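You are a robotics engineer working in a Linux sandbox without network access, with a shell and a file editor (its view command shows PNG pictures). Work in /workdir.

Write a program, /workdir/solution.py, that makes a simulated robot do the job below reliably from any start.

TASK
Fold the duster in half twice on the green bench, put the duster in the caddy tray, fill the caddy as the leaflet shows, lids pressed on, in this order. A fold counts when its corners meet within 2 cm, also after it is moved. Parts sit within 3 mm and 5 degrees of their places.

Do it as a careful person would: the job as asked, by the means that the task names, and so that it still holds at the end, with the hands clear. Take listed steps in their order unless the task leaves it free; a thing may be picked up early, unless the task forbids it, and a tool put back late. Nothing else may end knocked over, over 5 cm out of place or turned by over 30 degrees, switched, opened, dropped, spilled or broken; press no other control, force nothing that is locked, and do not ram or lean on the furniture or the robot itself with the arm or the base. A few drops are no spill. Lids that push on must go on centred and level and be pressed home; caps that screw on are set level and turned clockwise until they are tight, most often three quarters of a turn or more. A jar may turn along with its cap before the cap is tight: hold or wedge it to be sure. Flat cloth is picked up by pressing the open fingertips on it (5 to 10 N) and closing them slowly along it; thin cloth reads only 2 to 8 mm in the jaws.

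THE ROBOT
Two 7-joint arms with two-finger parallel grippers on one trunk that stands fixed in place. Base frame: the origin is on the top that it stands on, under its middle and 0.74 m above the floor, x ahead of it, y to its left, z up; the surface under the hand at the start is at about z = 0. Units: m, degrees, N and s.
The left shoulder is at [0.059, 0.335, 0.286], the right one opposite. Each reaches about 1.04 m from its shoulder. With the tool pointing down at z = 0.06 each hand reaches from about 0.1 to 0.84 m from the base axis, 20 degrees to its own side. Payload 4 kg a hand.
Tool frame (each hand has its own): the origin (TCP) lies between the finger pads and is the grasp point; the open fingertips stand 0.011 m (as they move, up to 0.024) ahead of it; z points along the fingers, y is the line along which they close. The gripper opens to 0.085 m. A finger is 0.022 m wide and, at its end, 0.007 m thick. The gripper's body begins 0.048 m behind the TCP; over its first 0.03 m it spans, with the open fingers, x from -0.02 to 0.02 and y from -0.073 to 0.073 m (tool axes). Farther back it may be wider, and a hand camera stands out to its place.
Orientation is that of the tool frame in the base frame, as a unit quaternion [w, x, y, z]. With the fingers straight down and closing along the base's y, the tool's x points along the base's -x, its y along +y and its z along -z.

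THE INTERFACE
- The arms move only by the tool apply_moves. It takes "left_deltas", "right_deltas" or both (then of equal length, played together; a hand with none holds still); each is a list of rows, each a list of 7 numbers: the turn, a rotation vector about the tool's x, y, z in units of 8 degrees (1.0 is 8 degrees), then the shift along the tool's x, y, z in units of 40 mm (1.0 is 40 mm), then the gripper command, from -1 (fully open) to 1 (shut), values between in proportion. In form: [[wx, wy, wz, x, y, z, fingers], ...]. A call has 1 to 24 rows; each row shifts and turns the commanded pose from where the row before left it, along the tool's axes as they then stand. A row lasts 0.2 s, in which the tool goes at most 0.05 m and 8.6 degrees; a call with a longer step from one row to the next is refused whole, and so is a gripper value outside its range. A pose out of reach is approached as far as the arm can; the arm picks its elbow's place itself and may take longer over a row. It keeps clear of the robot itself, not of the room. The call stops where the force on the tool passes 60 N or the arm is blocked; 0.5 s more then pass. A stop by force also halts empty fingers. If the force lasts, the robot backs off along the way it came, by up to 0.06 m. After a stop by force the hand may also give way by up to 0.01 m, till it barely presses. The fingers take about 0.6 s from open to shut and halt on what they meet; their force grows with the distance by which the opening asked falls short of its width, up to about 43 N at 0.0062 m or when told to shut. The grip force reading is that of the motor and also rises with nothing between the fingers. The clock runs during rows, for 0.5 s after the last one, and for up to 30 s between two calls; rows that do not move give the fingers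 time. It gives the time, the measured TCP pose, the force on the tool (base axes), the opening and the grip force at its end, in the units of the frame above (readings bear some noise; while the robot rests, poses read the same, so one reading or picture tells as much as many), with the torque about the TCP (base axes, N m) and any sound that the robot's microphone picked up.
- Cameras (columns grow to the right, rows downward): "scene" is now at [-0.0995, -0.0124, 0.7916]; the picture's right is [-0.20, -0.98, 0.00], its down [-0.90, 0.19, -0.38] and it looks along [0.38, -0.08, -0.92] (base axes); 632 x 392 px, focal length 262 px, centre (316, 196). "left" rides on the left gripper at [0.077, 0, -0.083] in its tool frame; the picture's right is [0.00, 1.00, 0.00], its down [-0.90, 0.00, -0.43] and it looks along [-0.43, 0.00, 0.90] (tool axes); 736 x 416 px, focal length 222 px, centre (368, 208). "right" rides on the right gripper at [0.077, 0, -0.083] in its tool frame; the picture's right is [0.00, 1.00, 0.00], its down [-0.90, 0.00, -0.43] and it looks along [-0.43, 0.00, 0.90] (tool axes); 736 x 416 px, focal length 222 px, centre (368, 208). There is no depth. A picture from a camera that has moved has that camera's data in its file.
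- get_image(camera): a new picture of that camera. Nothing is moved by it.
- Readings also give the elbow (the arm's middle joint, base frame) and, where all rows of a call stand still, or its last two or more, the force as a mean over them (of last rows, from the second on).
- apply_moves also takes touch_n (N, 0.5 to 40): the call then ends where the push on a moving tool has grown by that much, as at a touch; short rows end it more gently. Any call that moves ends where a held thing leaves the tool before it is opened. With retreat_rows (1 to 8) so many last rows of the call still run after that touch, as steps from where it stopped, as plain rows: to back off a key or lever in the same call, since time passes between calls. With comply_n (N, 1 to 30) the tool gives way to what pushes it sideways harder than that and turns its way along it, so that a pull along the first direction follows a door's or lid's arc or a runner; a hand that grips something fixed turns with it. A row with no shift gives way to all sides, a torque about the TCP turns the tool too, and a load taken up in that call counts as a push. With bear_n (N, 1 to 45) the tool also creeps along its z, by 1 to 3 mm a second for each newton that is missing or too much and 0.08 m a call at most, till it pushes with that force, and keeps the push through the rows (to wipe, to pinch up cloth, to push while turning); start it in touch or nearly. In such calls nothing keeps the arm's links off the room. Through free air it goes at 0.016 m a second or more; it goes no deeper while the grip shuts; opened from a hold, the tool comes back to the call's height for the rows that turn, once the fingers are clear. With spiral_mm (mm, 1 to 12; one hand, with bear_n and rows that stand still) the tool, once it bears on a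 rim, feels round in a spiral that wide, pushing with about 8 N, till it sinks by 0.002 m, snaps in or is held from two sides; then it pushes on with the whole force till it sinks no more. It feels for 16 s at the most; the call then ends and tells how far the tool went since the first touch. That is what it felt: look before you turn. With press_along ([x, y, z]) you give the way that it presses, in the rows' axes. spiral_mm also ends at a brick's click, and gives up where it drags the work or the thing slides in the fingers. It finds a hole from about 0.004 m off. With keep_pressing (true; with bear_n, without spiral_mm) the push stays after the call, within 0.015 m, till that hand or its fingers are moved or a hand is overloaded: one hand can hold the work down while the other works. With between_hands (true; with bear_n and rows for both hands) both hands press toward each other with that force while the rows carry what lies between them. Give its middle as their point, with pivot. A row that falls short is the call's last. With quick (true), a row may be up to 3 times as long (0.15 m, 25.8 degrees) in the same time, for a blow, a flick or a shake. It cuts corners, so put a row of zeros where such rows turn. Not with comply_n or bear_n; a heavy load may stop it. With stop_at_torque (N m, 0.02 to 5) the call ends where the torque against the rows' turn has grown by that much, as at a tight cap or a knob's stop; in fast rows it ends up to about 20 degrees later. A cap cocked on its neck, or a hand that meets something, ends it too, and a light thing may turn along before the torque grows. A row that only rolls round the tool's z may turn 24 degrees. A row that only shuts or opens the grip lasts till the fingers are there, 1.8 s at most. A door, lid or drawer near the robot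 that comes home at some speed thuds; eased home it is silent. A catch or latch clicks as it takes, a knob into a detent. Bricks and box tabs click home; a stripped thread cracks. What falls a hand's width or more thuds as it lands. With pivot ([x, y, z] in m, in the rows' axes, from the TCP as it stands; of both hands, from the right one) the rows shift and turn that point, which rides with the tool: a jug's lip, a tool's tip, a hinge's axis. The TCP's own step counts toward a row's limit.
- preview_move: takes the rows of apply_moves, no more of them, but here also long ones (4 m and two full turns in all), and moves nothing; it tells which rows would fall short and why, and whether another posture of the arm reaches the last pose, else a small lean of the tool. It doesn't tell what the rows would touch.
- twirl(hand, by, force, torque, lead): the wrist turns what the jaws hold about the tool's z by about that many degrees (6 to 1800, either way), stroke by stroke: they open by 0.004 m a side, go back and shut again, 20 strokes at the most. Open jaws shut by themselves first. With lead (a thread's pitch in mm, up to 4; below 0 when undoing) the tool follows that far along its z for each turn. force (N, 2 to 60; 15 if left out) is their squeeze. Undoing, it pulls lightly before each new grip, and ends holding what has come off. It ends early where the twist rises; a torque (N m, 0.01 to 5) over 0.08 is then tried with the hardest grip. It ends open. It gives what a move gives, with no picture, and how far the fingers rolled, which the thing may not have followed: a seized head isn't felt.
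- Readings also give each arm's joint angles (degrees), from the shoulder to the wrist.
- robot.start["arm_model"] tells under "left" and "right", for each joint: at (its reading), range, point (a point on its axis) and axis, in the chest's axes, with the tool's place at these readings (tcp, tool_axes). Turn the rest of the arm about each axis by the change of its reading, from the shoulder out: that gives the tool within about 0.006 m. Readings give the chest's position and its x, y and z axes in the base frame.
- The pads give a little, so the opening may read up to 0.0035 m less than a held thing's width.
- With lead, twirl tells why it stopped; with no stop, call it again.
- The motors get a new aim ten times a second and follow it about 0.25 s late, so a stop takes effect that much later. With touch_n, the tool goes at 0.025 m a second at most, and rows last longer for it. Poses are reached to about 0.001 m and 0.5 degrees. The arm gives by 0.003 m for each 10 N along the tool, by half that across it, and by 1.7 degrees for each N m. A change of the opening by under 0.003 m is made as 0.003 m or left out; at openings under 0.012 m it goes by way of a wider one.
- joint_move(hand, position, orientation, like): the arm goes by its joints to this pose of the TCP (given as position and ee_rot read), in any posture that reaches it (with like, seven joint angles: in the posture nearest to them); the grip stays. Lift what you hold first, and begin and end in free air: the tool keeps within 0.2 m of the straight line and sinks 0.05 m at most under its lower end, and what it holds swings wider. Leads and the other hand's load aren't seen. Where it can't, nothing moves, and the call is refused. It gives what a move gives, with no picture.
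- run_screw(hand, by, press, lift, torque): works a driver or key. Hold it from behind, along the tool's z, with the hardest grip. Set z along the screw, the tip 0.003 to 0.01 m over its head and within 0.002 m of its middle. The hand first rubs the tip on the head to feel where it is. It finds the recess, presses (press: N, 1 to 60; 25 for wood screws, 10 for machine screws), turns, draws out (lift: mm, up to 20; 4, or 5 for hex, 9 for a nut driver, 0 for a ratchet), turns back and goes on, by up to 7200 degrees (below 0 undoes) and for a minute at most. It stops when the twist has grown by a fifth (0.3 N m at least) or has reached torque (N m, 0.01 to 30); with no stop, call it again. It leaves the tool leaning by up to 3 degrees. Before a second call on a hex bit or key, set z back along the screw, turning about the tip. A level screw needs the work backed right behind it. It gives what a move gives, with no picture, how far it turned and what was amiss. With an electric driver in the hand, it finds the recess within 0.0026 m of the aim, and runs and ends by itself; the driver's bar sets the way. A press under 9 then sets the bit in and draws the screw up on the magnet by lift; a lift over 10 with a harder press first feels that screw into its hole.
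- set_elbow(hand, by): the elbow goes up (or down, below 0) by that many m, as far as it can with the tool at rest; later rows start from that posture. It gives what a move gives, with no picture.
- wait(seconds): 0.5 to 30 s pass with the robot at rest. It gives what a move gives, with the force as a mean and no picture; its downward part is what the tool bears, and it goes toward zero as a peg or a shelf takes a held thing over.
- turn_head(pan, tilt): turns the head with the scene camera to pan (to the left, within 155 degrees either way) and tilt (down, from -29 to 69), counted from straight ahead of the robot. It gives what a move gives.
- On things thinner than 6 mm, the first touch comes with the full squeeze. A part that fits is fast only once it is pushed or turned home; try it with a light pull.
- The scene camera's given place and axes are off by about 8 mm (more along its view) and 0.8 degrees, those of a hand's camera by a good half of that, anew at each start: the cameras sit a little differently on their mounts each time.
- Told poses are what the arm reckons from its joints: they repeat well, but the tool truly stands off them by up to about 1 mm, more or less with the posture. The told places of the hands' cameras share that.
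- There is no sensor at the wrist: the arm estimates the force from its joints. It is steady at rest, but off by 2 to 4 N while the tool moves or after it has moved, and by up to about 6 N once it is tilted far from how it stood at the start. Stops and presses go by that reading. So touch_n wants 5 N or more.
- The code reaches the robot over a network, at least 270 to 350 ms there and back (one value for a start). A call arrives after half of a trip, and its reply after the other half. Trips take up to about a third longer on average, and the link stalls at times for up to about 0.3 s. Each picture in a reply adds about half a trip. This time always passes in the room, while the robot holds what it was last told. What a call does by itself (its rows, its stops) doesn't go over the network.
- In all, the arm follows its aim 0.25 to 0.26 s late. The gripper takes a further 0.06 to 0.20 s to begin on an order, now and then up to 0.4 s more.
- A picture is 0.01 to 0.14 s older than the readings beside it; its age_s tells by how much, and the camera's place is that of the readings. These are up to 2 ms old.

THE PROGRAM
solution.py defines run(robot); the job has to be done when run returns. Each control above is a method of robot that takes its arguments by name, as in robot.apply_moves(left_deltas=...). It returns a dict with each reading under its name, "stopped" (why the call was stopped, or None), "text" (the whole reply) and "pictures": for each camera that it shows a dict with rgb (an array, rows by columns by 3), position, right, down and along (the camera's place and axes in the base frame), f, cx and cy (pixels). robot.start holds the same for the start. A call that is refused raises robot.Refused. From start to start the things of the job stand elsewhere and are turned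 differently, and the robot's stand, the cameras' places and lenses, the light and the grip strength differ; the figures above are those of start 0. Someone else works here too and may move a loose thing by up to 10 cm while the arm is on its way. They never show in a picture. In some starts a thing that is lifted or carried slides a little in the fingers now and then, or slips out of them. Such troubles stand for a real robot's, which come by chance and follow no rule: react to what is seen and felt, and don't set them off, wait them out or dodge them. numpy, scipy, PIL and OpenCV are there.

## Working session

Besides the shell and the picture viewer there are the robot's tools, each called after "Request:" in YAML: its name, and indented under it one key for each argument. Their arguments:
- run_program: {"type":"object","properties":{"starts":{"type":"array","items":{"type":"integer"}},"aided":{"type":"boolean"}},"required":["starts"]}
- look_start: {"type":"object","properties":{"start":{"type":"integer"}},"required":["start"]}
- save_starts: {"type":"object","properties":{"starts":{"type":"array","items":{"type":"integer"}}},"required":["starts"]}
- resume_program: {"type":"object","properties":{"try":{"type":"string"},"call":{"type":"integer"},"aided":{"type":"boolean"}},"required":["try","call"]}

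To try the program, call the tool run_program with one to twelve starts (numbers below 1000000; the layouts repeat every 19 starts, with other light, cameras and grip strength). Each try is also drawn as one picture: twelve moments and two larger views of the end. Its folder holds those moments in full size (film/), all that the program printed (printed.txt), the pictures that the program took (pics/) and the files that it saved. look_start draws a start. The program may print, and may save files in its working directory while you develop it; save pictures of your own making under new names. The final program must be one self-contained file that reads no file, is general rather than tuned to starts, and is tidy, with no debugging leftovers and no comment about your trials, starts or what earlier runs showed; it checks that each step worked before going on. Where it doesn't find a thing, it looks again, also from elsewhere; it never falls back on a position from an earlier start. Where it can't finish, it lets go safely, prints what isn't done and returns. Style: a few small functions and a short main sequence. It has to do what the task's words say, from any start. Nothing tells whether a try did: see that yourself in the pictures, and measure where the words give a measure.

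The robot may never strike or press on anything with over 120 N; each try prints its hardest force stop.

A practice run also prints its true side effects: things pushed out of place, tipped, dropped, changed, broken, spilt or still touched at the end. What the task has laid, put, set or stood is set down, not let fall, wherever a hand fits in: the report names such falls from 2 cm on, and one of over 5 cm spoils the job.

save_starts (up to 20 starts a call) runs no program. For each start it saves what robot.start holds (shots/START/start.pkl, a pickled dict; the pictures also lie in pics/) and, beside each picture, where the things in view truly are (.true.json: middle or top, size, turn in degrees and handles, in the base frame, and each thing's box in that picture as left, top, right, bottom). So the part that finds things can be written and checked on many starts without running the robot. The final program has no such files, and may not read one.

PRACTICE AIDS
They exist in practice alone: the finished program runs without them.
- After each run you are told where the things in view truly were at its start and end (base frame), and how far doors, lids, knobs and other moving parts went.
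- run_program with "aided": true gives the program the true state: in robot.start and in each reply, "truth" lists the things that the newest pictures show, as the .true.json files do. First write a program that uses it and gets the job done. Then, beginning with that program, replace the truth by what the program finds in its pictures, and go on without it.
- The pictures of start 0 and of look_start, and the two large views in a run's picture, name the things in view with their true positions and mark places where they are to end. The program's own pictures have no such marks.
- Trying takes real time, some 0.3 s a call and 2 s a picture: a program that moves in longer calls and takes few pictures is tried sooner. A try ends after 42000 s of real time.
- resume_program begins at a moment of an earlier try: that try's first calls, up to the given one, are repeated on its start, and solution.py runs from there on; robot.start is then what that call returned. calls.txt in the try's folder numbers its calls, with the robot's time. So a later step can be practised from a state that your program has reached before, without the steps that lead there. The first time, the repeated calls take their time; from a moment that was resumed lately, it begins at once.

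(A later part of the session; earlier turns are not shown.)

```bash
cd /workdir && cat src/45_shape.py src/50_caddy.py src/40_see.py
```

```text
# ---------------------------------------------------------------- shapes, and fitting them to pictures

class Solid:
    """A profile (radius, height in mm, colour up to the next ring) swept round a rectangular core."""

    def __init__(self, profile, core=(0, 0), at=(0, 0, 0)):
        self.radii, self.heights = np.array([ring[:2] for ring in profile]).T / 1000
        self.colours = np.array([COLOURS.index(ring[2]) for ring in profile[:-1]])
        self.borders = np.diff([COLOURS.index(ring[2].split()[0]) for ring in profile[:-1]]) != 0
        self.core, self.at = np.array(core) / 1000, np.array(at) / 1000
        base, outward = [], []
        for quarter, signs in enumerate(((1, 1), (-1, 1), (-1, -1), (1, -1))):
            corner, arc = np.r_[self.core * signs, 0], np.arange(5, 90, 10) if self.radii.max() > 0.001 else (1, 89)
            side = np.r_[self.core * (-signs[1], signs[0]), 0] - corner
            shares = np.linspace(0.03, 0.97, int(np.ceil(np.sqrt(norm(side)) * 45)))
            base += [corner] * len(arc) + [corner + share * side for share in shares]
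            outward += [heading(90 * quarter + a) for a in [*arc, *[90] * len(shares)]]
        self.outward, self.round = np.array(outward), np.cross(Z, outward)
        self.rings = (self.at + np.array(base) * (self.radii > 0)[:, None, None]
                      + self.radii[:, None, None] * self.outward + self.heights[:, None, None] * Z)
        self.slopes = np.diff(self.rings, axis=0)
        self.normals = unit(np.cross(self.round, self.slopes))

    def distance(self, points):
        p = points - self.at
        q = np.abs(p[..., :2]) - self.core
        side = norm(np.maximum(q, 0)) + np.minimum(q.max(axis=-1), 0) - np.interp(p[..., 2], self.heights[1:-1], self.radii[1:-1])
        end = np.maximum(self.heights[0] - p[..., 2], p[..., 2] - self.heights[-1])
        return np.hypot(np.maximum(side, 0), np.maximum(end, 0)) + np.minimum(np.maximum(side, end), 0)

    def edges(self, eye):
        """Outline and colour borders seen from the eye: points, directions, the way inward and the colour there."""
        facing = ((eye - self.rings[:-1]) * self.normals).sum(axis=-1)
        below, above = facing[:-1] > 0, facing[1:] > 0
        ring, k = np.nonzero((below != above) | below & above & self.borders[:, None])
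        band = ring + above[ring, k]
        found = [(self.rings[ring + 1, k], self.round[k],
                  unit(self.slopes[band, k]) * np.where(above[ring, k], 1, -1)[:, None], self.colours[band])]
        after = np.roll(facing, -1, axis=1)
        for band, k in zip(*np.nonzero(facing * after < 0)):
            slope, share = self.slopes[band, k], facing[band, k] / (facing[band, k] - after[band, k])
            count = int(norm(slope) / 0.0025)
            start = self.rings[band, k] * (1 - share) + self.rings[band, (k + 1) % facing.shape[1]] * share
            found.append((start + ((np.arange(count) + 0.5) / max(count, 1))[:, None] * slope, np.tile(unit(slope), (count, 1)),
                          np.tile(-self.normals[band, k], (count, 1)), np.full(count, self.colours[band])))
        return [np.concatenate(column) for column in zip(*found)]

    def skin(self, count, rng):
        """Points spread evenly over the surface, with their normals and colours."""
        band, k = np.indices(self.slopes.shape[:2]).reshape(2, -1).repeat(16, axis=1)
        share = rng.random((len(band), 1))
        points = self.rings[band, k] + share * self.slopes[band, k]
        after = np.roll(self.rings, -1, axis=1)[band, k] + share * np.roll(self.slopes, -1, axis=1)[band, k]
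        area = np.cumsum(norm(np.cross(after - points, self.slopes[band, k])))
        chosen = np.searchsorted(area, (np.arange(count) + 0.5) / count * area[-1])
        return points[chosen], self.normals[band, k][chosen], self.colours[band[chosen]]


class Shape:
    """One or several solids that move as one."""

    def __init__(self, *solids, count=160):
        self.solids, rng = solids, np.random.default_rng(0)
        points, normals, colours = (np.concatenate(c) for c in zip(*(solid.skin(count, rng) for solid in solids)))
        bare = ~self.holds(points + 0.002 * normals)
        self.points, self.normals, self.colours = points[bare], normals[bare], colours[bare]
        self.hull = np.concatenate([solid.rings[:, ::2].reshape(-1, 3) for solid in solids])

    def holds(self, points):
        return np.any([solid.distance(points) < -0.0004 for solid in self.solids], axis=0)

    def edges(self, eye):
        points, *rest = (np.concatenate(column) for column in zip(*(solid.edges(eye) for solid in self.solids)))
        hidden = self.holds(points + np.geomspace(0.0015, 0.06, 12)[:, None, None] * unit(eye - points)).any(axis=0)
        return [column[~hidden] for column in (points, *rest)]


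def likeness(shape, frames, pictures):
    """From -1 to 1 for each pose: how well the colours of the shape agree with the pictures."""
    points, agreed, seen = apply(frames, shape.points), 0, 0
    worth = np.where(shape.colours == COLOURS.index(METAL), 1, 2)    # metal looks like the board, so it proves nothing
    for picture in pictures:
        cells = picture.cells(picture.project(points))
        eyes = np.einsum("nji,nj->ni", frames[:, :3, :3], picture.camera[:3, 3] - frames[:, :3, 3])
        weights = np.maximum(unit(eyes) @ shape.normals.T, 0) * picture.free[cells]
        agreed += (weights * (worth * picture.chances[(shape.colours, *cells)] - 1)).sum(axis=1)
        seen += weights.sum(axis=1)
    return agreed / (seen + 0.05 * len(shape.points))


def edge_matches(shape, frame, picture, reach):
    """Search across each edge of the shape: its points, the normals and pixels found, and how clear each is."""
    points, along, inward, colours = shape.edges(apply(inv(frame), picture.camera[:3, 3]))
    pixels, ahead, inside = (picture.project(apply(frame, points + 0.001 * v)) for v in (0, along, inward))
    tangents = unit(ahead - pixels)
    normals = tangents[:, ::-1] * [1, -1]
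    normals *= np.where(((inside - pixels) * normals).sum(axis=1) > 0, -1, 1)[:, None]
    offsets = np.arange(-reach - 1.5, reach + 1.6, 0.5)
    spots = pixels[:, None] + offsets[:, None] * normals[:, None]
    shades = np.mean([sample(picture.rgb, spots + side * tangents[:, None]) for side in (-1, 0, 1)], axis=0)
    steps = norm(shades[:, 3:] - shades[:, :-3])
    own = picture.chances[(colours[:, None], *picture.cells(spots))]
    clear = steps[:, 1:-1] / (norm(shades[:, 4:-1] + shades[:, 1:-4]) / 2 + 0.3)
    peaks = (steps[:, 1:-1] >= steps[:, :-2]) & (steps[:, 1:-1] > steps[:, 2:])
    middle = offsets[2:-3] + 0.25
    merit = peaks * np.sqrt(clear) * (0.6 + 0.5 * (own[:, :-5] - own[:, 5:])) * np.exp(-0.5 * (middle / reach) ** 2)
    rows, best = np.arange(len(points)), merit.argmax(axis=1)
    before, top, after = (steps[rows, best + k] for k in range(3))
    found = middle[best] + 0.25 * ((after - before) / np.maximum(2 * top - before - after, 1e-6)).clip(-1, 1)
    weights = (clear[rows, best] / 0.12).clip(0, 1) ** 2 * (merit[rows, best] > 0)
    usable = picture.free[picture.cells(spots[:, [0, len(offsets) // 2, -1]])].all(axis=1)
    return [column[usable] for column in (points, normals, pixels + found[:, None] * normals, weights)]


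def nudge(values):
    return pose(values[:3], Rotation.from_rotvec(values[3:6]).as_matrix())


def fit_edges(sightings, arrange, spreads, reaches):
    """Least squares over values with these spreads, for pairs of shape and picture; arrange(values) gives the poses.

    Gives the values and, per pair, how many edge points are borne out and how many were looked for."""
    values, spreads = np.zeros(len(spreads)), np.array(spreads)

    def misses(trial, matches):
        return np.concatenate([((picture.project(apply(frame, points)) - found) * normals).sum(axis=1)
                               for (_, picture), frame, (points, normals, found, _) in zip(sightings, arrange(trial), matches)])

    for reach in reaches:
        matches = [edge_matches(shape, frame, picture, reach) for (shape, picture), frame in zip(sightings, arrange(values))]
        clarity, miss = np.concatenate([m[3] for m in matches]), misses(values, matches)
        effect = np.transpose([misses(values + 1e-3 * step, matches) - miss for step in np.diag(spreads)]) / 1e-3
        step = np.zeros(len(values))
        for _ in range(4):
            weights = clarity / (1 + ((miss + effect @ step) / (0.25 * reach)) ** 2) / (0.5 * reach) ** 2
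            step = -np.linalg.solve(effect.T * weights @ effect + np.eye(len(step)), effect.T * weights @ miss + values / spreads)
        values = values + step * spreads
    borne = np.split(clarity * np.exp(-0.5 * ((miss + effect @ step) / 0.6) ** 2), np.cumsum([len(m[0]) for m in matches])[:-1])
    return values, np.array([(b.sum(), len(b)) for b in borne])


# ---------------------------------------------------------------- the caddy, and the cameras' true places

def block(xs, ys, zs, colour):
    profile = [(0, zs[0], colour), (0.01, zs[0], colour), (0.01, zs[1], colour), (0, zs[1])]
    return Solid(profile, (np.ptp(xs) / 2, np.ptp(ys) / 2), (np.mean(xs), np.mean(ys), 0))


def pocket(x, y, radius, core=(0, 0)):
    return Solid([(0, 27.9, "shadow"), (radius, 27.9, "shadow"), (radius, 28, "shadow"), (0, 28)], core, (x, y, 0))


BODY = block((-98, 98), (-22, 180), (12, 40), WOOD), block((-98, 98), (-180, -22), (12, 28), WOOD)
BOARD = block((-210, 110), (-283, 187), (0, 12), "grey")
POCKETS = [pocket(70, -55, 15.5), pocket(70, -103, 15.5), pocket(70, -151, 15.5), pocket(3, -64, 25.5),
           pocket(3, -142, 25.5), pocket(-66, -152, 15.5), pocket(-66, -78, 0.01, (14.5, 40.5))]
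CADDY = Shape(*BODY, *POCKETS)
STATION = Shape(*BODY, BOARD, block((-270, 125), (-350, 250), (-1, 0), "green"), count=500)
CAMERA = (0.077, 0, -0.083)


def slide(values):
    return nudge(np.r_[values[:2], 0, 0, 0, values[2]])


def search_station(pictures, middle, reach, step):
    """Rough pose of the caddy on its board, within reach of a point."""
    steps = np.arange(-reach, reach + step, step)
    frames = np.array([pose(np.add(middle, (x, y, 0))) for x in steps for y in steps])
    scores = likeness(STATION, frames, pictures)
    if scores.max() < 0.15:
        raise Trouble("the caddy is not in view")
    return frames[scores.argmax()]


def find_leaflet(room, pictures):
    """Narrow down where the leaflet stands: where its foot hides the green bench."""
    ys = np.arange(-0.4, 0.35, 0.005)
    points = apply(room.board, [[(0.17, y, z) for z in (0.02, 0.03, 0.04)] for y in ys])
    cells = [p.cells(p.project(points)) for p in pictures]
    green = sum(p.free[c] * (2 * p.chance("green")[c] - 1) for p, c in zip(pictures, cells)).mean(axis=1).clip(-1, 1)
    middle = min(ys[42:-42], key=lambda y: green[np.abs(ys - y) < 0.21].sum())
    if green[np.abs(ys - middle) < 0.21].mean() < -0.6:
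        room.leaflet = middle - 0.225, middle + 0.225


def calibrate(rig, hand, pictures, tools, doubt):
    """Find how a hand's camera truly sits, from views of caddy and board taken with the hand turned different ways."""
    drift = pose(np.mean([apply(tool, CAMERA) - p.camera[:3, 3] for p, tool in zip(pictures, tools)], axis=0))
    shape, caddy = Shape(*BODY, *POCKETS, BOARD), rig.room.caddy
    values, borne = fit_edges(
        [(shape, p) for p in pictures],
        lambda v: [p.camera @ inv(drift @ p.camera @ nudge(v[3:])) @ caddy @ slide(v) for p in pictures],
        [doubt, doubt, doubt, 0.005, 0.005, 0.01, 0.008, 0.008, 0.008], (16, 16, 12, 12, 9, 9, 6, 6, 4, 4, 3, 2, 2, 2))
    log('  calibrate', hand, (values * 1000).round(1), (borne[:, 0] / borne[:, 1]).round(2))
    if borne[:, 0].sum() < 0.6 * borne[:, 1].sum():
        raise Trouble(f"the caddy is not clearly seen by the {hand} hand")
    rig.mount[hand] = drift, nudge(values[3:])
    rig.room.board = rig.room.caddy = caddy @ slide(values)
    for picture in pictures:
        picture.camera = drift @ picture.camera @ nudge(values[3:])


def without(picture, parts):
    """The picture with what these parts cover left out."""
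    free = picture.free.copy()
    for part in parts:
        if part.frame is not None:
            outline = picture.project(apply(part.frame, part.shape.hull * [1.06, 1.06, 1]))
            cv2.fillConvexPoly(free, cv2.convexHull(outline.clip(-9000, 9000).astype(np.int32)), 0)
    return replace(picture, free=free)


def track_caddy(rig, pictures, doubt=0.002, reaches=(7, 5, 3, 2, 2)):
    """Follow the caddy, which is loose. Tells whether it is still about where it was."""
    values, borne = fit_edges([(CADDY, without(p, rig.parts)) for p in pictures],
                              lambda v: [rig.room.caddy @ slide(v)] * len(pictures), (doubt, doubt, 5 * doubt), reaches)
    log('  caddy', (values * 1000).round(1), borne.sum(axis=0).round().tolist())
    if there := borne[:, 0].sum() > 0.35 * borne[:, 1].sum():
        rig.room.caddy = rig.room.caddy @ slide(values)
    return there


# ---------------------------------------------------------------- pictures

# Shades as seen against the grey board: log brightness, log red/green, log green/blue, then the spread of each.
SHADES = [("green", (-0.60, -0.16, 0.14), (0.35, 0.05, 0.045)),
          ("grey", (0.05, 0.00, 0.00), (0.28, 0.02, 0.02)),
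          ("cream", (-0.08, 0.035, 0.08), (0.30, 0.02, 0.03)),
          ("wood", (-0.18, 0.21, 0.39), (0.28, 0.04, 0.07)), ("shadow", (-0.85, 0.26, 0.45), (0.30, 0.04, 0.07)),
          ("amber", (-0.62, 0.31, 0.90), (0.28, 0.04, 0.20)), ("amber", (-0.55, 0.27, 0.60), (0.28, 0.04, 0.10)),
          ("yellow", (-0.15, 0.20, 1.00), (0.35, 0.05, 0.25)),
          ("blue", (-0.66, -0.38, -0.30), (0.30, 0.13, 0.08)),
          ("red", (-0.80, 0.82, 0.12), (0.30, 0.16, 0.08)),
          ("brown", (-0.90, 0.34, 0.25), (0.32, 0.07, 0.07)), ("brown", (-0.45, 0.24, 0.10), (0.22, 0.06, 0.05)),
          ("brown", (-0.02, 0.11, 0.02), (0.20, 0.035, 0.025)),
          ("black", (-1.25, 0.03, 0.02), (0.35, 0.035, 0.045)), ("black", (-1.90, 0.13, 0.13), (0.45, 0.06, 0.07)),
          ("black", (-0.55, 0.015, -0.025), (0.25, 0.02, 0.02))]
METAL, WOOD, GOLD = "grey or cream", "wood or shadow", "yellow or amber or wood or shadow or cream"
COLOURS = [*dict.fromkeys(name for name, _, _ in SHADES), METAL, WOOD, GOLD, "amber or cream", "blue or cream", "cream or cream"]


@dataclass
class Picture:
    """One camera picture, white-balanced, with the camera's place."""
    rgb: np.ndarray
    camera: np.ndarray
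    focal: float
    centre: np.ndarray
    free: np.ndarray    # pixels that the robot's own hands do not cover

    def project(self, points):
        local = (np.asarray(points) - self.camera[:3, 3]) @ self.camera[:3, :3]
        return local[..., :2] / np.maximum(local[..., 2:], 1e-3) * self.focal + self.centre

    def rays(self, pixels):
        flat = (np.asarray(pixels) - self.centre) / self.focal
        return unit(np.concatenate([flat, np.ones_like(flat[..., :1])], axis=-1) @ self.camera[:3, :3].T)

    def on_level(self, pixels, height):
        rays = self.rays(pixels)
        return self.camera[:3, 3] + rays * (height - self.camera[2, 3]) / np.minimum(rays[..., 2:], -1e-3)

    def cells(self, pixels):
        """Row and column indices; what falls outside lands on the border, which is never free."""
        return tuple((pixels[..., 1 - k] + 0.5).clip(0, self.free.shape[k] - 1).astype(int) for k in (0, 1))

    @cached_property
    def tones(self):
        logs = np.log(cv2.GaussianBlur(self.rgb, (0, 0), 0.7) + 0.04)
        return logs @ np.float32([[1 / 3, 1, 0], [1 / 3, -1, 1], [1 / 3, 0, -1]])

    @cached_property
    def chances(self):
        """How likely each pixel is to have each of the colours."""
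        likely = np.array([(1 + np.square(self.tones - np.float32(mean)) @ np.float32(spread) ** -2 / 8) ** -6
                           for _, mean, spread in SHADES])
        belongs = np.float32([[name in colour for name, _, _ in SHADES] for colour in COLOURS])
        return np.tensordot(belongs, likely / (likely.sum(axis=0) + 1e-4), 1)

    def chance(self, *colours):
        return sum(self.chances[COLOURS.index(colour)] for colour in colours)


def sample(image, pixels):
    """Image values at pixel places of any shape; 0 outside the image."""
    pixels = np.asarray(pixels, np.float32)
    flat = pixels.reshape(-1, 2)
    padded = np.r_[flat, np.zeros((512 - len(flat) % 512, 2), np.float32)].reshape(-1, 512, 2)
    values = cv2.remap(image.astype(np.float32, copy=False), padded, None, cv2.INTER_LINEAR)
    return values.reshape(-1, *image.shape[2:])[:len(flat)].reshape(*pixels.shape[:-1], *image.shape[2:])


def blobs(mask, smallest=1):
    """Connected parts of a mask, largest first."""
    count, labels, stats, _ = cv2.connectedComponentsWithStats(mask.astype(np.uint8))
    areas = stats[:, cv2.CC_STAT_AREA]
    return [labels == i for i in sorted(range(1, count), key=lambda i: -areas[i]) if areas[i] >= smallest]


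def grown(mask, by):
    disc = cv2.getStructuringElement(cv2.MORPH_ELLIPSE, (2 * abs(by) + 1,) * 2)
    return (cv2.dilate if by > 0 else cv2.erode)(mask.astype(np.uint8), disc) > 0


def white_of(rgb):
    """What the grey board would look like, judged by the green bench."""
    smooth = cv2.blur(rgb, (5, 5)).reshape(-1, 3) + 1
    green = smooth[(smooth[:, 1] / np.sqrt(smooth[:, 0] * smooth[:, 2]) > 1.12) & (smooth[:, 1] > 0.97 * smooth[:, 0])]
    if len(green) < 3000:
        raise Trouble("the green bench is not in view")
    return np.float32(np.median(green / green[:, 1:2], axis=0) * np.percentile(green[:, 1], 65) / (0.53, 0.63, 0.545))


def hand_hulls(opening):
    """Corner points of the convex pieces of a gripper, in its tool frame."""
    half, tip = opening / 2, fingertip(opening)
    pad = [(x, y, z) for x in (-0.012, 0.012) for y, z in
           ((half - 0.001, tip + 0.001), (half + 0.009, tip + 0.001), (half - 0.001, tip - 0.04), (half + 0.016, tip - 0.04))]
    link = [(x, y, z) for x in (-0.02, 0.02) for y, z in
            ((half + 0.001, tip - 0.04), (half + 0.03, tip - 0.044), (half / 2 + 0.052, -0.07), (0.005, -0.07))]
    palm = list(itertools.product((-0.02, 0.038), (-0.036, 0.036), (-0.085, -0.058)))
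    return [np.array(piece) * [1, side, 1] for piece in (pad, link, palm) for side in (1, -1)]


def picture_of(rig, camera, shot):
    rgb = shot["rgb"].astype(np.float32)
    if camera not in rig.white:
        rig.white[camera] = white_of(rgb)
    axes = Rotation.from_matrix(np.transpose([shot["right"], shot["down"], shot["along"]])).as_matrix()
    before, after = rig.mount.get(camera, (np.eye(4), np.eye(4)))
    picture = Picture(rgb / rig.white[camera], before @ pose(shot["position"], axes) @ after, shot["f"],
                      np.array([shot["cx"], shot["cy"]]) - 0.5, np.pad(np.ones(np.subtract(rgb.shape[:2], 4), np.uint8), 2))
    for hand in HANDS:
        for piece in hand_hulls(rig.width(hand)):
            corners = apply(rig.tool(hand), piece)
            if hand == camera or ((corners - picture.camera[:3, 3]) @ axes[:, 2]).min() > 0.01:
                cv2.fillConvexPoly(picture.free, cv2.convexHull(picture.project(corners).clip(-9000, 9000).astype(np.int32)), 0)
    return picture


def look(rig, camera):
    return picture_of(rig, camera, rig.robot.get_image(camera=camera)["pictures"][camera])
```

```bash
cd /workdir && (nohup python3 dev/replay.py /workdir/runs/036_start279 /workdir/runs/036_start275 /workdir/runs/036_start280 /workdir/runs/036_start278 /workdir/runs/036_start282 /workdir/runs/029_start54 /workdir/runs/029_start45 > /tmp/replay.txt 2>&1 &); (nohup python3 dev/t_plan.py 12 13 14 15 16 18 > /tmp/plan2.txt 2>&1 &); cat /tmp/plan1.txt | tail -n +7; cat dev/notes.py; cat dev/t_held.py; cat dev/off.py | head -80
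```

```text
STARTS={0: [0.4246, 0.1769, 0.2967], 1: [0.4418, 0.1262, 0.2593], 2: [0.4563, 0.056, 0.2677], 3: [0.4394, 0.1358, 0.2863], 4: [0.4511, 0.089, 0.2742], 5: [0.4522, 0.0832, 0.3067], 6: [0.3758, 0.0249, 0.2672], 7: [0.4154, 0.1979, 0.2984], 8: [0.3738, 0.0318, 0.3255], 9: [0.4453, 0.1134, 0.2506], 10: [0.5443, 0.2646, 0.2614], 11: [0.4461, 0.1124, 0.2299], 12: [0.5435, 0.009, 0.3041], 13: [0.4335, 0.1531, 0.2801], 14: [0.5361, 0.0898, 0.2304], 15: [0.3685, 0.0771, 0.3325], 16: [0.4225, 0.181, 0.3017], 17: [0.4461, 0.1124, 0.2301], 18: [0.5351, 0.0937, 0.2929]}
def which(rig): return min(STARTS,key=lambda s:norm(np.subtract(STARTS[s],rig.robot.start['left_position'])))
def mm(a): return str(np.round(np.array(a)*1000).astype(int).tolist()).replace(', ',',')
def tc(rig):
    t=true_things(rig,'duster') if rig.robot.truth else None
    return (np.array(t[0]['own_corners']),t[0]) if t else (None,None)
def cnote(rig,tag,hands,cam='left'):
    if not rig.robot.truth: return
    rig.robot.get_image(camera=cam); C,t=tc(rig)
    if C is None: return
    log('   ',tag,rig.robot.n,[rig.width(h) for h in hands],mm(C-tips_of(rig,list(hands))[0]*[1,1,0]))
def vnote(rig,view):
    C,t=tc(rig); s=''; layers=view.layers
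    if C is not None:
        D=norm(C[:,None]-C); s=f"open {t['lies_open']} "
        if layers==2: s+='GAP '+mm([np.sort(D[i])[1] for i in (1,3)])+' z'+mm(C[:,2])
        elif layers==4 or D.max()<.08: s+='GAP '+mm(D.max())+' '+mm(C-C[2]*[1,1,0])
        elif t['lies_open']>.8: s+='off '+mm([norm((C-q)[:,:2]).min() for q in view.quad])+' z'+mm(C[:,2])+' '+''.join('h' if c.hemmed else '-' for c in view.corners)
        else: s+=' '.join(f"{np.argmin(norm(C-c.point))}{'h' if c.hemmed else '-'}{norm(C-c.point).min()*1000:.0f}" for c in view.corners)
    log('VIEW',rig.robot.n,'t',round(rig.robot.t),'L',layers,mm(view.middle[:2]-[0,rig.room.board[1,3]]),*([mm(view.size),'bl',mm(view.blunt),'w',mm(view.waviness),'hem',mm(view.hem_depth())] if view.waviness<.03 else []),s)
def truth_of(rig,part,m):
    T=rig.robot.truth or []; T=T['things'] if isinstance(T,dict) else T
    T=[t for t in T if t['name'].split()[-1]==part.name.split()[-1] and t['name'].split()[0] in('small','polish','shine') and ('bottle' not in part.name or part.name in t['name'])]
    return min(T,key=lambda t:norm(m-t['centre'])) if T else None
def note(rig,tag,part,frame,q,ref):
    m=part.middle(frame); T=truth_of(rig,part,m)
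    log(' ',tag,rig.robot.n,'q',round(q,2),'d',((m-part.middle(ref))*1000).round(1),'ang',round(angle_between(frame[:3,2],ref[:3,2]),1),*(['true-est',((T['centre']-m)*1000).round(1),'tilt',T['tilt']] if T else []))
def xnote(rig):
    if not rig.robot.truth: return log('DONE',round(rig.robot.t))
    rig.robot.get_image(camera='scene'); T=rig.robot.truth; c=np.array([t for t in T if t['name']=='care caddy'][0]['centre']); out=[]
    for p in rig.parts:
        g=level(c)+p.middle(p.home); t=truth_of(rig,p,g); out.append(f"{norm(g-t['centre'])*1000:.0f}/{t['tilt']}" if t else '?')
    C,t=tc(rig); log('DONE',round(rig.robot.t),*out,*(['gap',mm(norm(C[:,None]-C).max()),mm(np.subtract(t['centre'],c))] if t else []))
import sys,re,glob,numpy as np; sys.path.insert(0,'/workdir/dev')
from rec import calls
from scipy.spatial.transform import Rotation as R
from collections import defaultdict
D=defaultdict(list)
for d in sorted(sum([glob.glob(f'/workdir/runs/{r}_start*') for r in sys.argv[1:]],[])):
    L=open(d+'/log.txt').read()
    if 'inhand' not in L: continue
    c=calls(d)
    for seg in re.split(r'\n\[ *\d+\] (?=[a-z ]+ call \d+ t )',L)[1:]:
        name=seg.split(' call')[0].split()[-1]; home='home True' in seg.split('\n')[0]
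        m=re.search(r'held (\d+) q 0 d (\[.*?\]) ang (\S+) true-est (\[.*?\]) tilt (\d+)',seg)
        if not m: continue
        n=int(m[1])
        while 'right_ee_rot' not in c[n][2]: n-=1
        w,x,y,z=c[n][2]['right_ee_rot']; M=R.from_quat([x,y,z,w]).as_matrix(); e=np.array(eval(m[2])); t=e+eval(m[4])
        tz=re.search(r'touched \w+ (\[.*?\])',seg); sp=re.search(r'SPIRAL (\[.*?\])',seg); lk=re.findall(r'look \d+ q (\S+) d (\[.*?\]) ang (\S+) true-est (\[.*?\]) tilt (\d+)',seg)
        D[name].append((e@M,t@M,home,tz and eval(tz[1])[2]))
        if np.linalg.norm(t)>3 or sp or (int(m[5])>3 and home) or np.linalg.norm(e)>3.5: print(d[-12:],name,'home' if home else '','p',round(np.degrees(np.arccos(-M[2,2]))),'est',(e@M).round(1),m[3],'true',(t@M).round(1),m[5],'touch',tz and eval(tz[1])[2],'spiral',sp and sp[1],lk[1:2])
for k,v in D.items():
    E=np.array([x[0] for x in v]); T=np.array([x[1] for x in v]); ok=np.linalg.norm(T,axis=1)<3; z=np.array([x[3] for x in v if x[2] and x[3] is not None])
    print(k,len(v),'true',T[ok].mean(0).round(1),T[ok].std(0).round(1),'est-true',(E-T).mean(0).round(1),(E-T).std(0).round(1),'touch z',np.percentile(z,[0,25,50,75,90,100]).round(1))
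# offline stand-in for the robot: kinematics only
import pickle,glob,sys,numpy as np
sys.path.insert(0,'/workdir/dev')
def load_src(*extra):
    src=''.join(open(f).read() for f in sorted(glob.glob('/workdir/src/*.py')))+open('/workdir/dev/devlib.py').read()+''.join(open(f).read() for f in extra)
    import types
    m=types.ModuleType('__main__'); ns=m.__dict__; exec(compile(src,'/tmp/all.py','exec'),ns); open('/tmp/all.py','w').write(src); return ns
class Fake:
    class Refused(Exception): pass
    def __init__(s,ns,start):
        s.ns=ns; s.start=pickle.load(open(f'/workdir/shots/{start}/start.pkl','rb')); s.st=dict(s.start); s.t=0; s.n=0
        s.arms={h:ns['Arm'](s.start['arm_model'][h],s.start['chest position']) for h in ('left','right')}
        s.q={h:np.radians(s.start[h+'_joint angles']) for h in s.arms}; s.rig=None; s.verbose=True
    def reply(s):
        st=dict(s.st); st['stopped']=None; s.n+=1
        for h,a in s.arms.items():
            T=a.forward(s.q[h][None])[0][0]; x,y,z,w=s.ns['Rotation'].from_matrix(T[:3,:3]).as_quat()
            st[h+'_position']=T[:3,3].tolist(); st[h+'_ee_rot']=[w,x,y,z]; st[h+'_joint angles']=np.degrees(s.q[h]).round(1).tolist()
        st['time_s']=round(s.t,1); s.st=st; return st
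    def apply_moves(s,left_deltas=None,right_deltas=None,**kw):
        R=s.ns['Rotation']; rows={h:r for h,r in (('left',left_deltas),('right',right_deltas)) if r}
        T={h:s.arms[h].forward(s.q[h][None])[0][0] for h in rows}; n=len(next(iter(rows.values()))); worst={h:[1,99,True] for h in rows}; stop=None
        for i in range(n):
            for h in rows:
                r=np.array(rows[h][i]); assert np.linalg.norm(r[:3])*8<=8.6 and np.linalg.norm(r[3:6])*.04<=.05,r
                T[h]=T[h]@s.ns['pose'](r[3:6]*.04,R.from_rotvec(r[:3]*8,degrees=True).as_matrix())
                q,ok=s.arms[h].solve(T[h],s.q[h][None],12); s.q[h]=q[0]; worst[h][2]&=bool(ok[0]); s.st[h+'_grip_width']=(1-r[6])/2*.085
            s.t+=.2
            if s.rig:
                old=s.rig.state; s.rig.state=s.reply(); s.n-=1
                for h in rows:
                    worst[h][0]=min(worst[h][0],s.rig.clearance(h,s.q[h][None])[0]); worst[h][1]=min(worst[h][1],s.arms[h].slack(s.q[h]))
                s.rig.state=old
            if 'touch_n' in kw and min(t[2,3] for t in T.values())<.026: stop='as much as was asked'; break
        s.t+=.9
        for h,w in worst.items():
            if s.verbose and (w[0]<-.003 or w[1]<0 or not w[2]): print('   !! call',s.n+1,h,'clear',round(w[0],3),'slack',round(w[1],1),'reached',w[2],np.degrees(s.q[h]).round(),T[h][:3,3].round(3))
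        r=s.reply(); r['stopped']=stop; return r
    def joint_move(s,hand,position,orientation,like):
        s.t+=np.abs(np.degrees(s.q[hand])-like).max()/22+.9; s.q[hand]=np.radians(like); return s.reply()
    def wait(s,seconds): s.t+=seconds; return s.reply()
    def turn_head(s,**k): return s.reply()
```

```bash
cd /workdir && cat dev/seq.py; python3 dev/seq.py 036; python3 dev/seq.py 035 | cut -c1-260
```

```text
# seq.py RUN [starts] : one line per try with the course of the cloth work
import sys,re,glob
for run in sorted(glob.glob(f'runs/{sys.argv[1]}_start*'),key=lambda r:int(r.split('start')[1])):
    s=run.split('start')[1]
    if sys.argv[2:] and s not in sys.argv[2:]: continue
    out=[]
    for l in open(run+'/log.txt'):
        l=re.sub(r'^\[ *\d+\]','',l).strip()
        if m:=re.match(r'VIEW (\d+) t \d+ L (\w+)(.*)',l):
            o=re.search(r'open ([\d.]+)',l); g=re.search(r'GAP (\S+)',l)
            out.append(f"{m[1]}:"+(f"L{m[2]}" if m[2]!='None' else '')+(f"g{g[1]}" if g else o[1][1:] if o and o[1][0]=='0' else o[1] if o else '')+(h[1] if (h:=re.search(r'\] ([h-]+)$',l)) else ''))
        elif l.startswith('DONE'): out.append(l)
        elif l.startswith('drag'): out.append('d')
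        elif l.startswith('hung 0'): out.append('S')
        elif l.startswith('ACT'): out.append(l[4:])
        elif l.startswith(('TROUBLE','END','CRASH')): out.append('!'+('slip' if 'left the tool' in l else 'empty' if 'nothing' in l else ' '.join(l.split()[2:6])))
    out=[x for i,x in enumerate(out) if not i or x!=out[i-1]]
    print(s,' '.join(out)[:700])
266 30:.25 d 45:.58 s14-[20,24] 70:.78 na s24+[52,68] 96:.82hhh- s22-[52,20] 123:.85hhh- na s22+[60,52] 155:.87hhh- 179:L2g[7,4] 212:L4g17 231:L4g15 !slip DONE 1263 1/0 1/0 1/0 1/0 1/0 0/0 1/0 1/0 1/0 gap 14 [0,90,-5]
268 32:.25 d 48:.58 S-[29,26] 74:.84hhhh 98:L2g[2,4] 131:L4g12 150:L4g10 !brown tin is not !way to take the !oil bottle is not
269 34:.23 d 48:.54 S-[24,56] 73:.86hhhh 104:L2g[19,3] 138:L4g16 159:L4g9 !slip DONE 917 2/0 1/0 1/0 0/0 0/0 1/0 1/0 7/8 0/0 gap 10 [2,87,-5]
272 31:.25 d 46:.55 S-[44,56] 72:.85-hhh S+[44,24] 96:.83-hhh s21-[24,72] 123:.84hhh d 138:.97hhh d 153:.96hhh 177:L2g[5,3] 210:L4g14 229:L4g12 !black tin is not !slip DONE 1079 3/0 1/0 3/0 1/0 2/0 1/0 1/0 1/0 2/0 gap 12 [-4,91,-4]
275 35:.22 d 50:.49 S-[40,24] 75:.88hhhh 105:L2g[5,4] 138:L4g23 158:L4g20 !brush is not in
276 32:.22 d 47:.54 S-[51,65] 72:.91hhhh 96:L2g[4,6] 129:L4g17 148:L4g16 !way to take the !oil bottle is not
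278 35:.21 d 50:.45 s16-[41,41] 76:.81hh-- d 91:.92hhh- S+[23,29] 115:.86hhhh 139:L2g[10,7] regripl 180:L4g27 199:L4g26 !slip !way to take the !oil bottle is not
279 32:.21 d 46:.51 S-[71,61] !slip 69:.49 d 84:.96hh-h s22-[24,24] 111:.82hhhh 135:L2g[5,4] 168:L4g15 187:L4g13 DONE 934 1/0 1/0 1/0 1/0 1/0 1/0 1/0 1/0 1/0 gap 13 [1,85,-4]
280 32:.25 d 47:.54 S-[24,33] 72:.86hhhh 96:L2g[4,5] 129:L4g16 148:L4g14 DONE 845 1/0 1/0 0/0 1/0 1/0 1/0 1/0 1/0 1/0 gap 14 [4,88,-4]
281 30:.23 d 45:.59 S-[28,36] 71:.82hhh S+[24,36] 95:.81hhh s22-[20,24] 121:.84hhh S+[24,44] 146:.8 s19-[24,24] 171:.9hhh- S+[32,36] 196:.82hhh 220:L2g[14,6] 253:L4g25 272:L4g16 !black lid is not !slip DONE 1218 1/0 1/0 1/0 1/0 1/0 1/0 0/0 1/0 1/0 gap 16 [7,89,-4]
282 30:.2 d 45:.24 d 60:.41 s9-[67,19] 88:.48 S+[26,26] 114:.81hhhh S-[26,26] 138:.82hhhh 164:L2g[7,7] 197:L4g16 216:g27 H[58] 232:.27 H[61] 248:.39 d 263:.68 s9+[70,26] 290:.6 s14-[32,19] 317:.79 s22+[19,77] 343:.9hh s21-[80,102] 369:.84hh d 384:.93hh s19+[19,67] 410:.85h- s20-[19,45] 437:.85hhh d 452:.97hhh s22+[19,51] 478:.8 502:L2g[34,3] 535:L4g27 554:L4g23 DONE 1752 1/0 1/0 0/0 0/0 1/0 0/0 1/0 1/0 1/0 gap 23 [-2,89,-3]
284 32:.2 d 47:.39 s8-[53,59] 74:.46 d 89:.54 s8-[21,112] 117:.49 s11-[80,63] 144:.47 H[24] 160:.28 d 175:.34 d 190:.35 d 205:.38 H[63] 221:.39 d 236:.42 s8+[28,38] 263:.46 H[59] 279:.31 d 294:.4 d 309:.57 d 324:.58 s9+[59,24] 353:.54 !empty 368:.55 d 384:.75 d 399:.86hh s21-[28,56] 426:.8 s23+[63,24] 451:.89hhh s23-[24,24] 477:.8 d 492:.86hhh 516:.53 d 531:.51 S-[32,32] 555:.39 d 570:.44 na d 588:.48 nh s20-[32,66] !duster is not folded
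190 29:.25 d 44:.58 S-[24,55] 69:.83hhhh !arms cannot work together 80:.83hhhh !empty 100:.79 124:L2g[5,6] BAC{'o': 0.06, 'tent': 1, 'extra': 2, 'order': 'BAC'} 163:L4g31
191 32:.2 d 47:.48 S-[24,21] 72:.87hhhh S+[24,24] 96:.78 S-[24,38] 121:.83hhhh 152:L2g[4,3] CAB{'o': 0.06, 'tent': 1, 'extra': 2, 'order': 'CAB'} 191:L4g14
193 !left arm has no
194 33:.21 d 48:.54 S-[24,24] 73:.84hhhh S+[27,31] 98:.85hhhh 122:L2g[7,3] CBA{'o': 0.06, 'tent': 1, 'extra': 1, 'order': 'CBA'} 161:L4g14
195 30:.25 d 45:.54 S-[40,29] 71:.84hhhh S+[32,23] 95:.77 S-[29,23] 119:.84-hh- 143:L2g[7,5] BAC{'o': 0.06, 'tent': 0, 'extra': 2, 'order': 'BAC'} 176:g62
196 32:.25 d 47:.54 S-[25,45] 72:.8 S+[25,25] 96:.82hhhh S-[45,25] 121:.82hhhh 145:L2g[4,2] CAB{'o': 0.06, 'tent': 0, 'extra': 2, 'order': 'CAB'} 178:g25
197 29:.25 d 43:.53 S-[23,49] 68:.8 S+[23,23] 92:.86hhhh 116:L2g[3,7] BCA{'o': 0.06, 'tent': 0, 'extra': 1, 'order': 'BCA'} 149:g49
198 32:.25 d 47:.57 S-[33,33] 72:.82hhhh S+[37,30] 97:.84hhhh S-[22,33] 122:.84hhhh 146:L2g[7,5] CBA{'o': 0.075, 'tent': 1, 'extra': 2, 'order': 'CBA'} 185:g42
199 30:.22 d 44:.5 S-[23,32] 70:.52 s12+[32,85] 99:.71 S+[44,20] 125:.68 S-[29,20] 149:.78 S-[48,44] 173:.65 S+[23,75] 199:.79 S-[23,23] 223:.85hhhh
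200 33:.22 d 48:.53 S-[52,92] 73:.86hhhh S+[52,41] 97:.88hhhh S-[59,22] 122:.87hhhh 146:L2g[6,6] CAB{'o': 0.075, 'tent': 0, 'extra': 2, 'order': 'CAB'} 179:L4g15
201 32:.25 d 47:.54 S-[32,32] 72:.84-hhh S+[24,35] 97:.81hhhh S-[24,67] 121:.9hhhh 151:L2g[8,14] BCA{'o': 0.075, 'tent': 0, 'extra': 2, 'order': 'BCA'} 185:g23
203 30:.21 d 45:.51 S-[53,32] 70:.85hhhh S+[36,53] 94:.91hhhh 118:L2g[2,4] CBA{'o': 0.075, 'tent': 0, 'extra': 1, 'order': 'CBA'} 151:g29
```

```bash
cd /workdir && grep -h "GAP" runs/036_*/log.txt | grep -v "L 2" | cut -c1-220; grep -l "L 4" runs/03[0-4]_*/log.txt | wc -l; cat /tmp/plan2.txt /tmp/replay.txt
```

```text
[ 1341] VIEW 212 t 492 L 4 [342,317] [149,153,144,151] bl [2,4,3,2] w 1 hem 4 open 0.26 GAP 17 [[1,0,6],[16,1,1],[0,0,1],[0,-2,5]]
[ 1451] VIEW 231 t 533 L 4 [418,87] [153,156,147,149] bl [2,5,6,4] w 2 hem 10 open 0.27 GAP 15 [[4,-2,25],[13,5,19],[0,0,20],[1,-2,24]]
[  809] VIEW 131 t 298 L 4 [342,314] [147,151,148,151] bl [2,3,3,4] w 1 hem 7 open 0.26 GAP 12 [[-2,0,6],[9,-2,1],[0,0,2],[-2,-2,4]]
[  903] VIEW 150 t 340 L 4 [417,85] [152,155,146,148] bl [2,6,4,4] w 2 hem 10 open 0.27 GAP 10 [[0,-4,24],[6,2,19],[0,0,19],[-1,-3,23]]
[  906] VIEW 138 t 353 L 4 [319,316] [146,154,149,151] bl [3,3,7,3] w 1 hem 8 open 0.27 GAP 16 [[2,-3,6],[14,-2,1],[0,0,2],[-2,-2,5]]
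[ 1038] VIEW 159 t 398 L 4 [370,86] [149,157,150,149] bl [2,3,6,4] w 1 hem 9 open 0.27 GAP 9 [[1,-6,25],[6,-1,19],[0,0,21],[-2,-3,23]]
[ 1207] VIEW 210 t 458 L 4 [342,317] [146,153,147,152] bl [3,3,3,3] w 1 hem 7 open 0.27 GAP 14 [[3,0,7],[13,0,1],[0,0,2],[-1,-1,4]]
[ 1300] VIEW 229 t 497 L 4 [413,87] [151,156,149,152] bl [3,4,7,4] w 2 hem 11 open 0.27 GAP 12 [[3,-7,25],[9,2,19],[0,0,20],[-1,-4,23]]
[  868] VIEW 138 t 331 L 4 [318,318] [144,153,148,151] bl [3,1,7,2] w 1 hem 8 open 0.26 GAP 23 [[-1,-2,5],[21,-2,1],[0,0,1],[-2,0,3]]
[  973] VIEW 158 t 373 L 4 [373,85] [155,159,147,148] bl [1,7,7,5] w 6 hem 14 open 0.27 GAP 20 [[2,-5,24],[18,6,24],[0,0,20],[-1,-1,23]]
[  836] VIEW 129 t 303 L 4 [344,319] [146,155,149,151] bl [7,5,4,4] w 2 hem 9 open 0.26 GAP 17 [[4,5,5],[17,3,1],[0,0,3],[0,2,4]]
[  937] VIEW 148 t 345 L 4 [416,85] [155,158,147,149] bl [2,10,5,3] w 2 hem 11 open 0.27 GAP 16 [[7,0,25],[13,9,19],[0,0,22],[1,-1,24]]
[ 1148] VIEW 180 t 415 L 4 [344,319] [148,159,146,150] bl [5,11,2,4] w 3 hem 12 open 0.27 GAP 27 [[9,9,6],[23,9,1],[0,0,1],[-1,-2,5]]
[ 1249] VIEW 199 t 457 L 4 [414,84] [158,160,149,152] bl [3,15,5,6] w 2 hem 13 open 0.28 GAP 26 [[9,3,24],[20,14,19],[0,0,19],[1,-3,23]]
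[ 1007] VIEW 168 t 385 L 4 [343,317] [147,154,148,150] bl [3,3,4,3] w 1 hem 6 open 0.27 GAP 15 [[0,5,6],[12,1,1],[0,0,1],[-3,2,2]]
[ 1129] VIEW 187 t 427 L 4 [419,82] [152,156,147,148] bl [1,7,6,4] w 2 hem 9 open 0.27 GAP 13 [[2,-1,24],[9,4,19],[0,0,20],[-2,-2,21]]
[  841] VIEW 129 t 297 L 4 [344,317] [145,152,148,151] bl [2,2,3,3] w 1 hem 4 open 0.27 GAP 16 [[-3,0,7],[12,-3,1],[0,0,1],[-1,1,4]]
[  966] VIEW 148 t 338 L 4 [423,86] [153,156,148,148] bl [2,5,5,4] w 1 hem 10 open 0.27 GAP 14 [[0,-4,25],[11,2,19],[0,0,20],[-1,-3,23]]
[ 1451] VIEW 253 t 554 L 4 [344,316] [147,152,148,149] bl [3,5,6,3] w 1 hem 8 open 0.27 GAP 25 [[-5,-5,6],[18,-15,2],[0,0,4],[-3,-5,5]]
[ 1567] VIEW 272 t 594 L 4 [425,86] [152,154,148,148] bl [3,5,7,4] w 2 hem 12 open 0.26 GAP 16 [[-3,-4,35],[9,-10,26],[0,0,33],[-4,-5,33]]
[ 1210] VIEW 197 t 442 L 4 [343,319] [152,150,149,152] bl [2,8,4,4] w 1 hem 10 open 0.26 GAP 16 [[-13,-9,4],[-9,-7,6],[0,0,1],[-13,-10,1]]
[ 1326] VIEW 216 t 483 L None [399,70] [166,156,149,167] bl [10,2,4,8] w 20 hem 21 open 0.27 GAP 27 [[-7,-22,33],[-5,-22,34],[0,0,20],[-7,-11,32]]
[ 3496] VIEW 535 t 1213 L 4 [342,318] [149,153,146,154] bl [4,7,3,4] w 1 hem 7 open 0.27 GAP 27 [[19,6,1],[15,-21,1],[0,0,5],[6,3,5]]
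[ 3644] VIEW 554 t 1254 L 4 [417,85] [154,158,148,152] bl [2,13,6,6] w 2 hem 13 open 0.27 GAP 23 [[15,13,19],[-2,-2,19],[0,0,24],[6,1,25]]
20
```

```bash
cd /workdir && ls runs/036_start275; ls runs/036_start275/film; cat dev/views.py; grep -n "pinched\|hung\|laid\|VIEW\|shut" runs/036_start275/log.txt | cut -c1-250
```

```text
calls.pkl
calls.txt
film
film.png
log.txt
pics
printed.txt
solution.py
00_0s.png
01_44s.png
02_83s.png
03_118s.png
04_175s.png
05_251s.png
06_316s.png
07_442s.png
08_611s.png
09_758s.png
10_889s.png
11_1017s.png
# calibrated overviews of recorded runs, cached: for key,P,d in views('029','030')
import sys,re,os; sys.path.insert(0,'/workdir/dev')
from t_top import *
def pair(r,n):
    I=[i for i,x in enumerate(r.shots) if x['cam']=='left' and x['call']<=n][-2:]
    d=[t for t in r.shots[I[-1]]['truth'] or [] if t['name']=='duster']
    return [r.pic(i) for i in I],(d[0] if d else None)
def opened(run):
    r=Rec(ns,run); L=open(run+'/log.txt').read(); v=np.array(eval(re.search(r'calibrate left (\[.*?\])',L)[1]))/1000
    i=[i for i,x in enumerate(r.shots) if x['cam']=='left'][0]; p=r.pic(i)
    r.rig.mount['left']=pose(apply(r.rig.tool('left'),CAMERA)-p.camera[:3,3]),nudge(v[3:])
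    return r,L
def centre(P,d): return d['centre'] if d else TopView(P,P[1].camera[:3,3]*[1,1,0]).middle
def views(*runs):
    for run in sorted(sum([glob.glob(f'/workdir/runs/{x}_start*') for x in runs],[])):
        if "calibrate left" not in open(run+"/log.txt").read(): continue
        r,L=opened(run)
        for n in map(int,re.findall(r'VIEW (\d+)',L)):
            P,d=pair(r,n); yield f"{run.split('start')[1]}/{n}",P,d
if __name__=='__main__':   # views.py RUN cols scale S:calls
    out=[]
    for arg in sys.argv[4:]:
        s,cs=arg.split(':'); r,L=opened(f'runs/{sys.argv[1]}_start{s}')
        for n in map(int,cs.split(',')):
            P,d=pair(r,n); V=TopView(P,centre(P,d)); out.append(show(V,P[1:],d and d['own_corners'],text=f'{s}/{n}'))
    k=float(sys.argv[3]); cv2.imwrite('v/a.png',cv2.resize(grid(out,int(sys.argv[2])),None,fx=k,fy=k,interpolation=cv2.INTER_AREA))
5:[  121] VIEW 35 t 103 L None [390,523] [169,74,167,184] bl [38,9,31,10] w 19 hem 31 open 0.22 3h3 1-6
9:[  178] VIEW 50 t 127 L None [490,447] [180,220,204,309] bl [15,32,12,34] w 22 hem 27 open 0.49 0h3 3-71 3h2 1h1
11:[  265]   shut 60 [(0.004, 10), (0.0024, 14)]
12:[  268]     pinched 61 [0.004, 0.0024] [[-9,-149,1],[-20,25,1],[116,-101,1],[236,-161,1]]
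15:[  432] VIEW 75 t 188 L None [462,457] [281,253,298,272] bl [3,1,5,2] w 10 hem 4 open 0.88 off [2,11,4,2] z[1,1,1,1] hhhh
18:[  492]   shut 85 [(0.0024, 1), (0.0044, 4)]
19:[  495]     pinched 86 [0.0024, 0.0044] [[-72,-285,1],[-119,4,1],[128,43,1],[158,-254,1]]
20:[  534]     hung 89 [0.0024, 0.0024] [[-204,-180,32],[11,26,36],[12,26,28],[-199,-183,27]]
21:[  562]     laid 91 [0.0024, 0.0024] [[-283,-99,2],[-70,110,3],[-72,114,1],[-284,-96,1]]
22:[  592] VIEW 105 t 251 L 2 [383,445] [146,295,147,289] bl [1,5,4,1] w 3 hem 9 open 0.52 GAP [5,4] z[2,3,1,1]
25:[  634]   shut 117 [(0.0032, 11)]
26:[  728]   shut 123 [(0.004, 4)]
27:[  731]     pinched 124 [0.004, 0.0032] [[-108,-81,2],[67,95,3],[73,109,1],[-110,-77,2]]
28:[  780]     hung 127 [0.004, 0.0032] [[-7,15,32],[8,18,42],[7,20,26],[-6,19,26]]
29:[  810]     laid 129 [0.004, 0.0032] [[-134,26,5],[-111,26,1],[-132,28,1],[-134,28,3]]
30:[  868] VIEW 138 t 331 L 4 [318,318] [144,153,148,151] bl [3,1,7,2] w 1 hem 8 open 0.26 GAP 23 [[-1,-2,5],[21,-2,1],[0,0,1],[-2,0,3]]
32:[  898]   shut 146 [(0.004, 15)]
33:[  951]     laid 150 [0.004] [[-104,140,24],[-88,151,23],[-105,145,20],[-107,144,23]]
34:[  973] VIEW 158 t 373 L 4 [373,85] [155,159,147,148] bl [1,7,7,5] w 6 hem 14 open 0.27 GAP 20 [[2,-5,24],[18,6,24],[0,0,20],[-1,-1,23]]
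```

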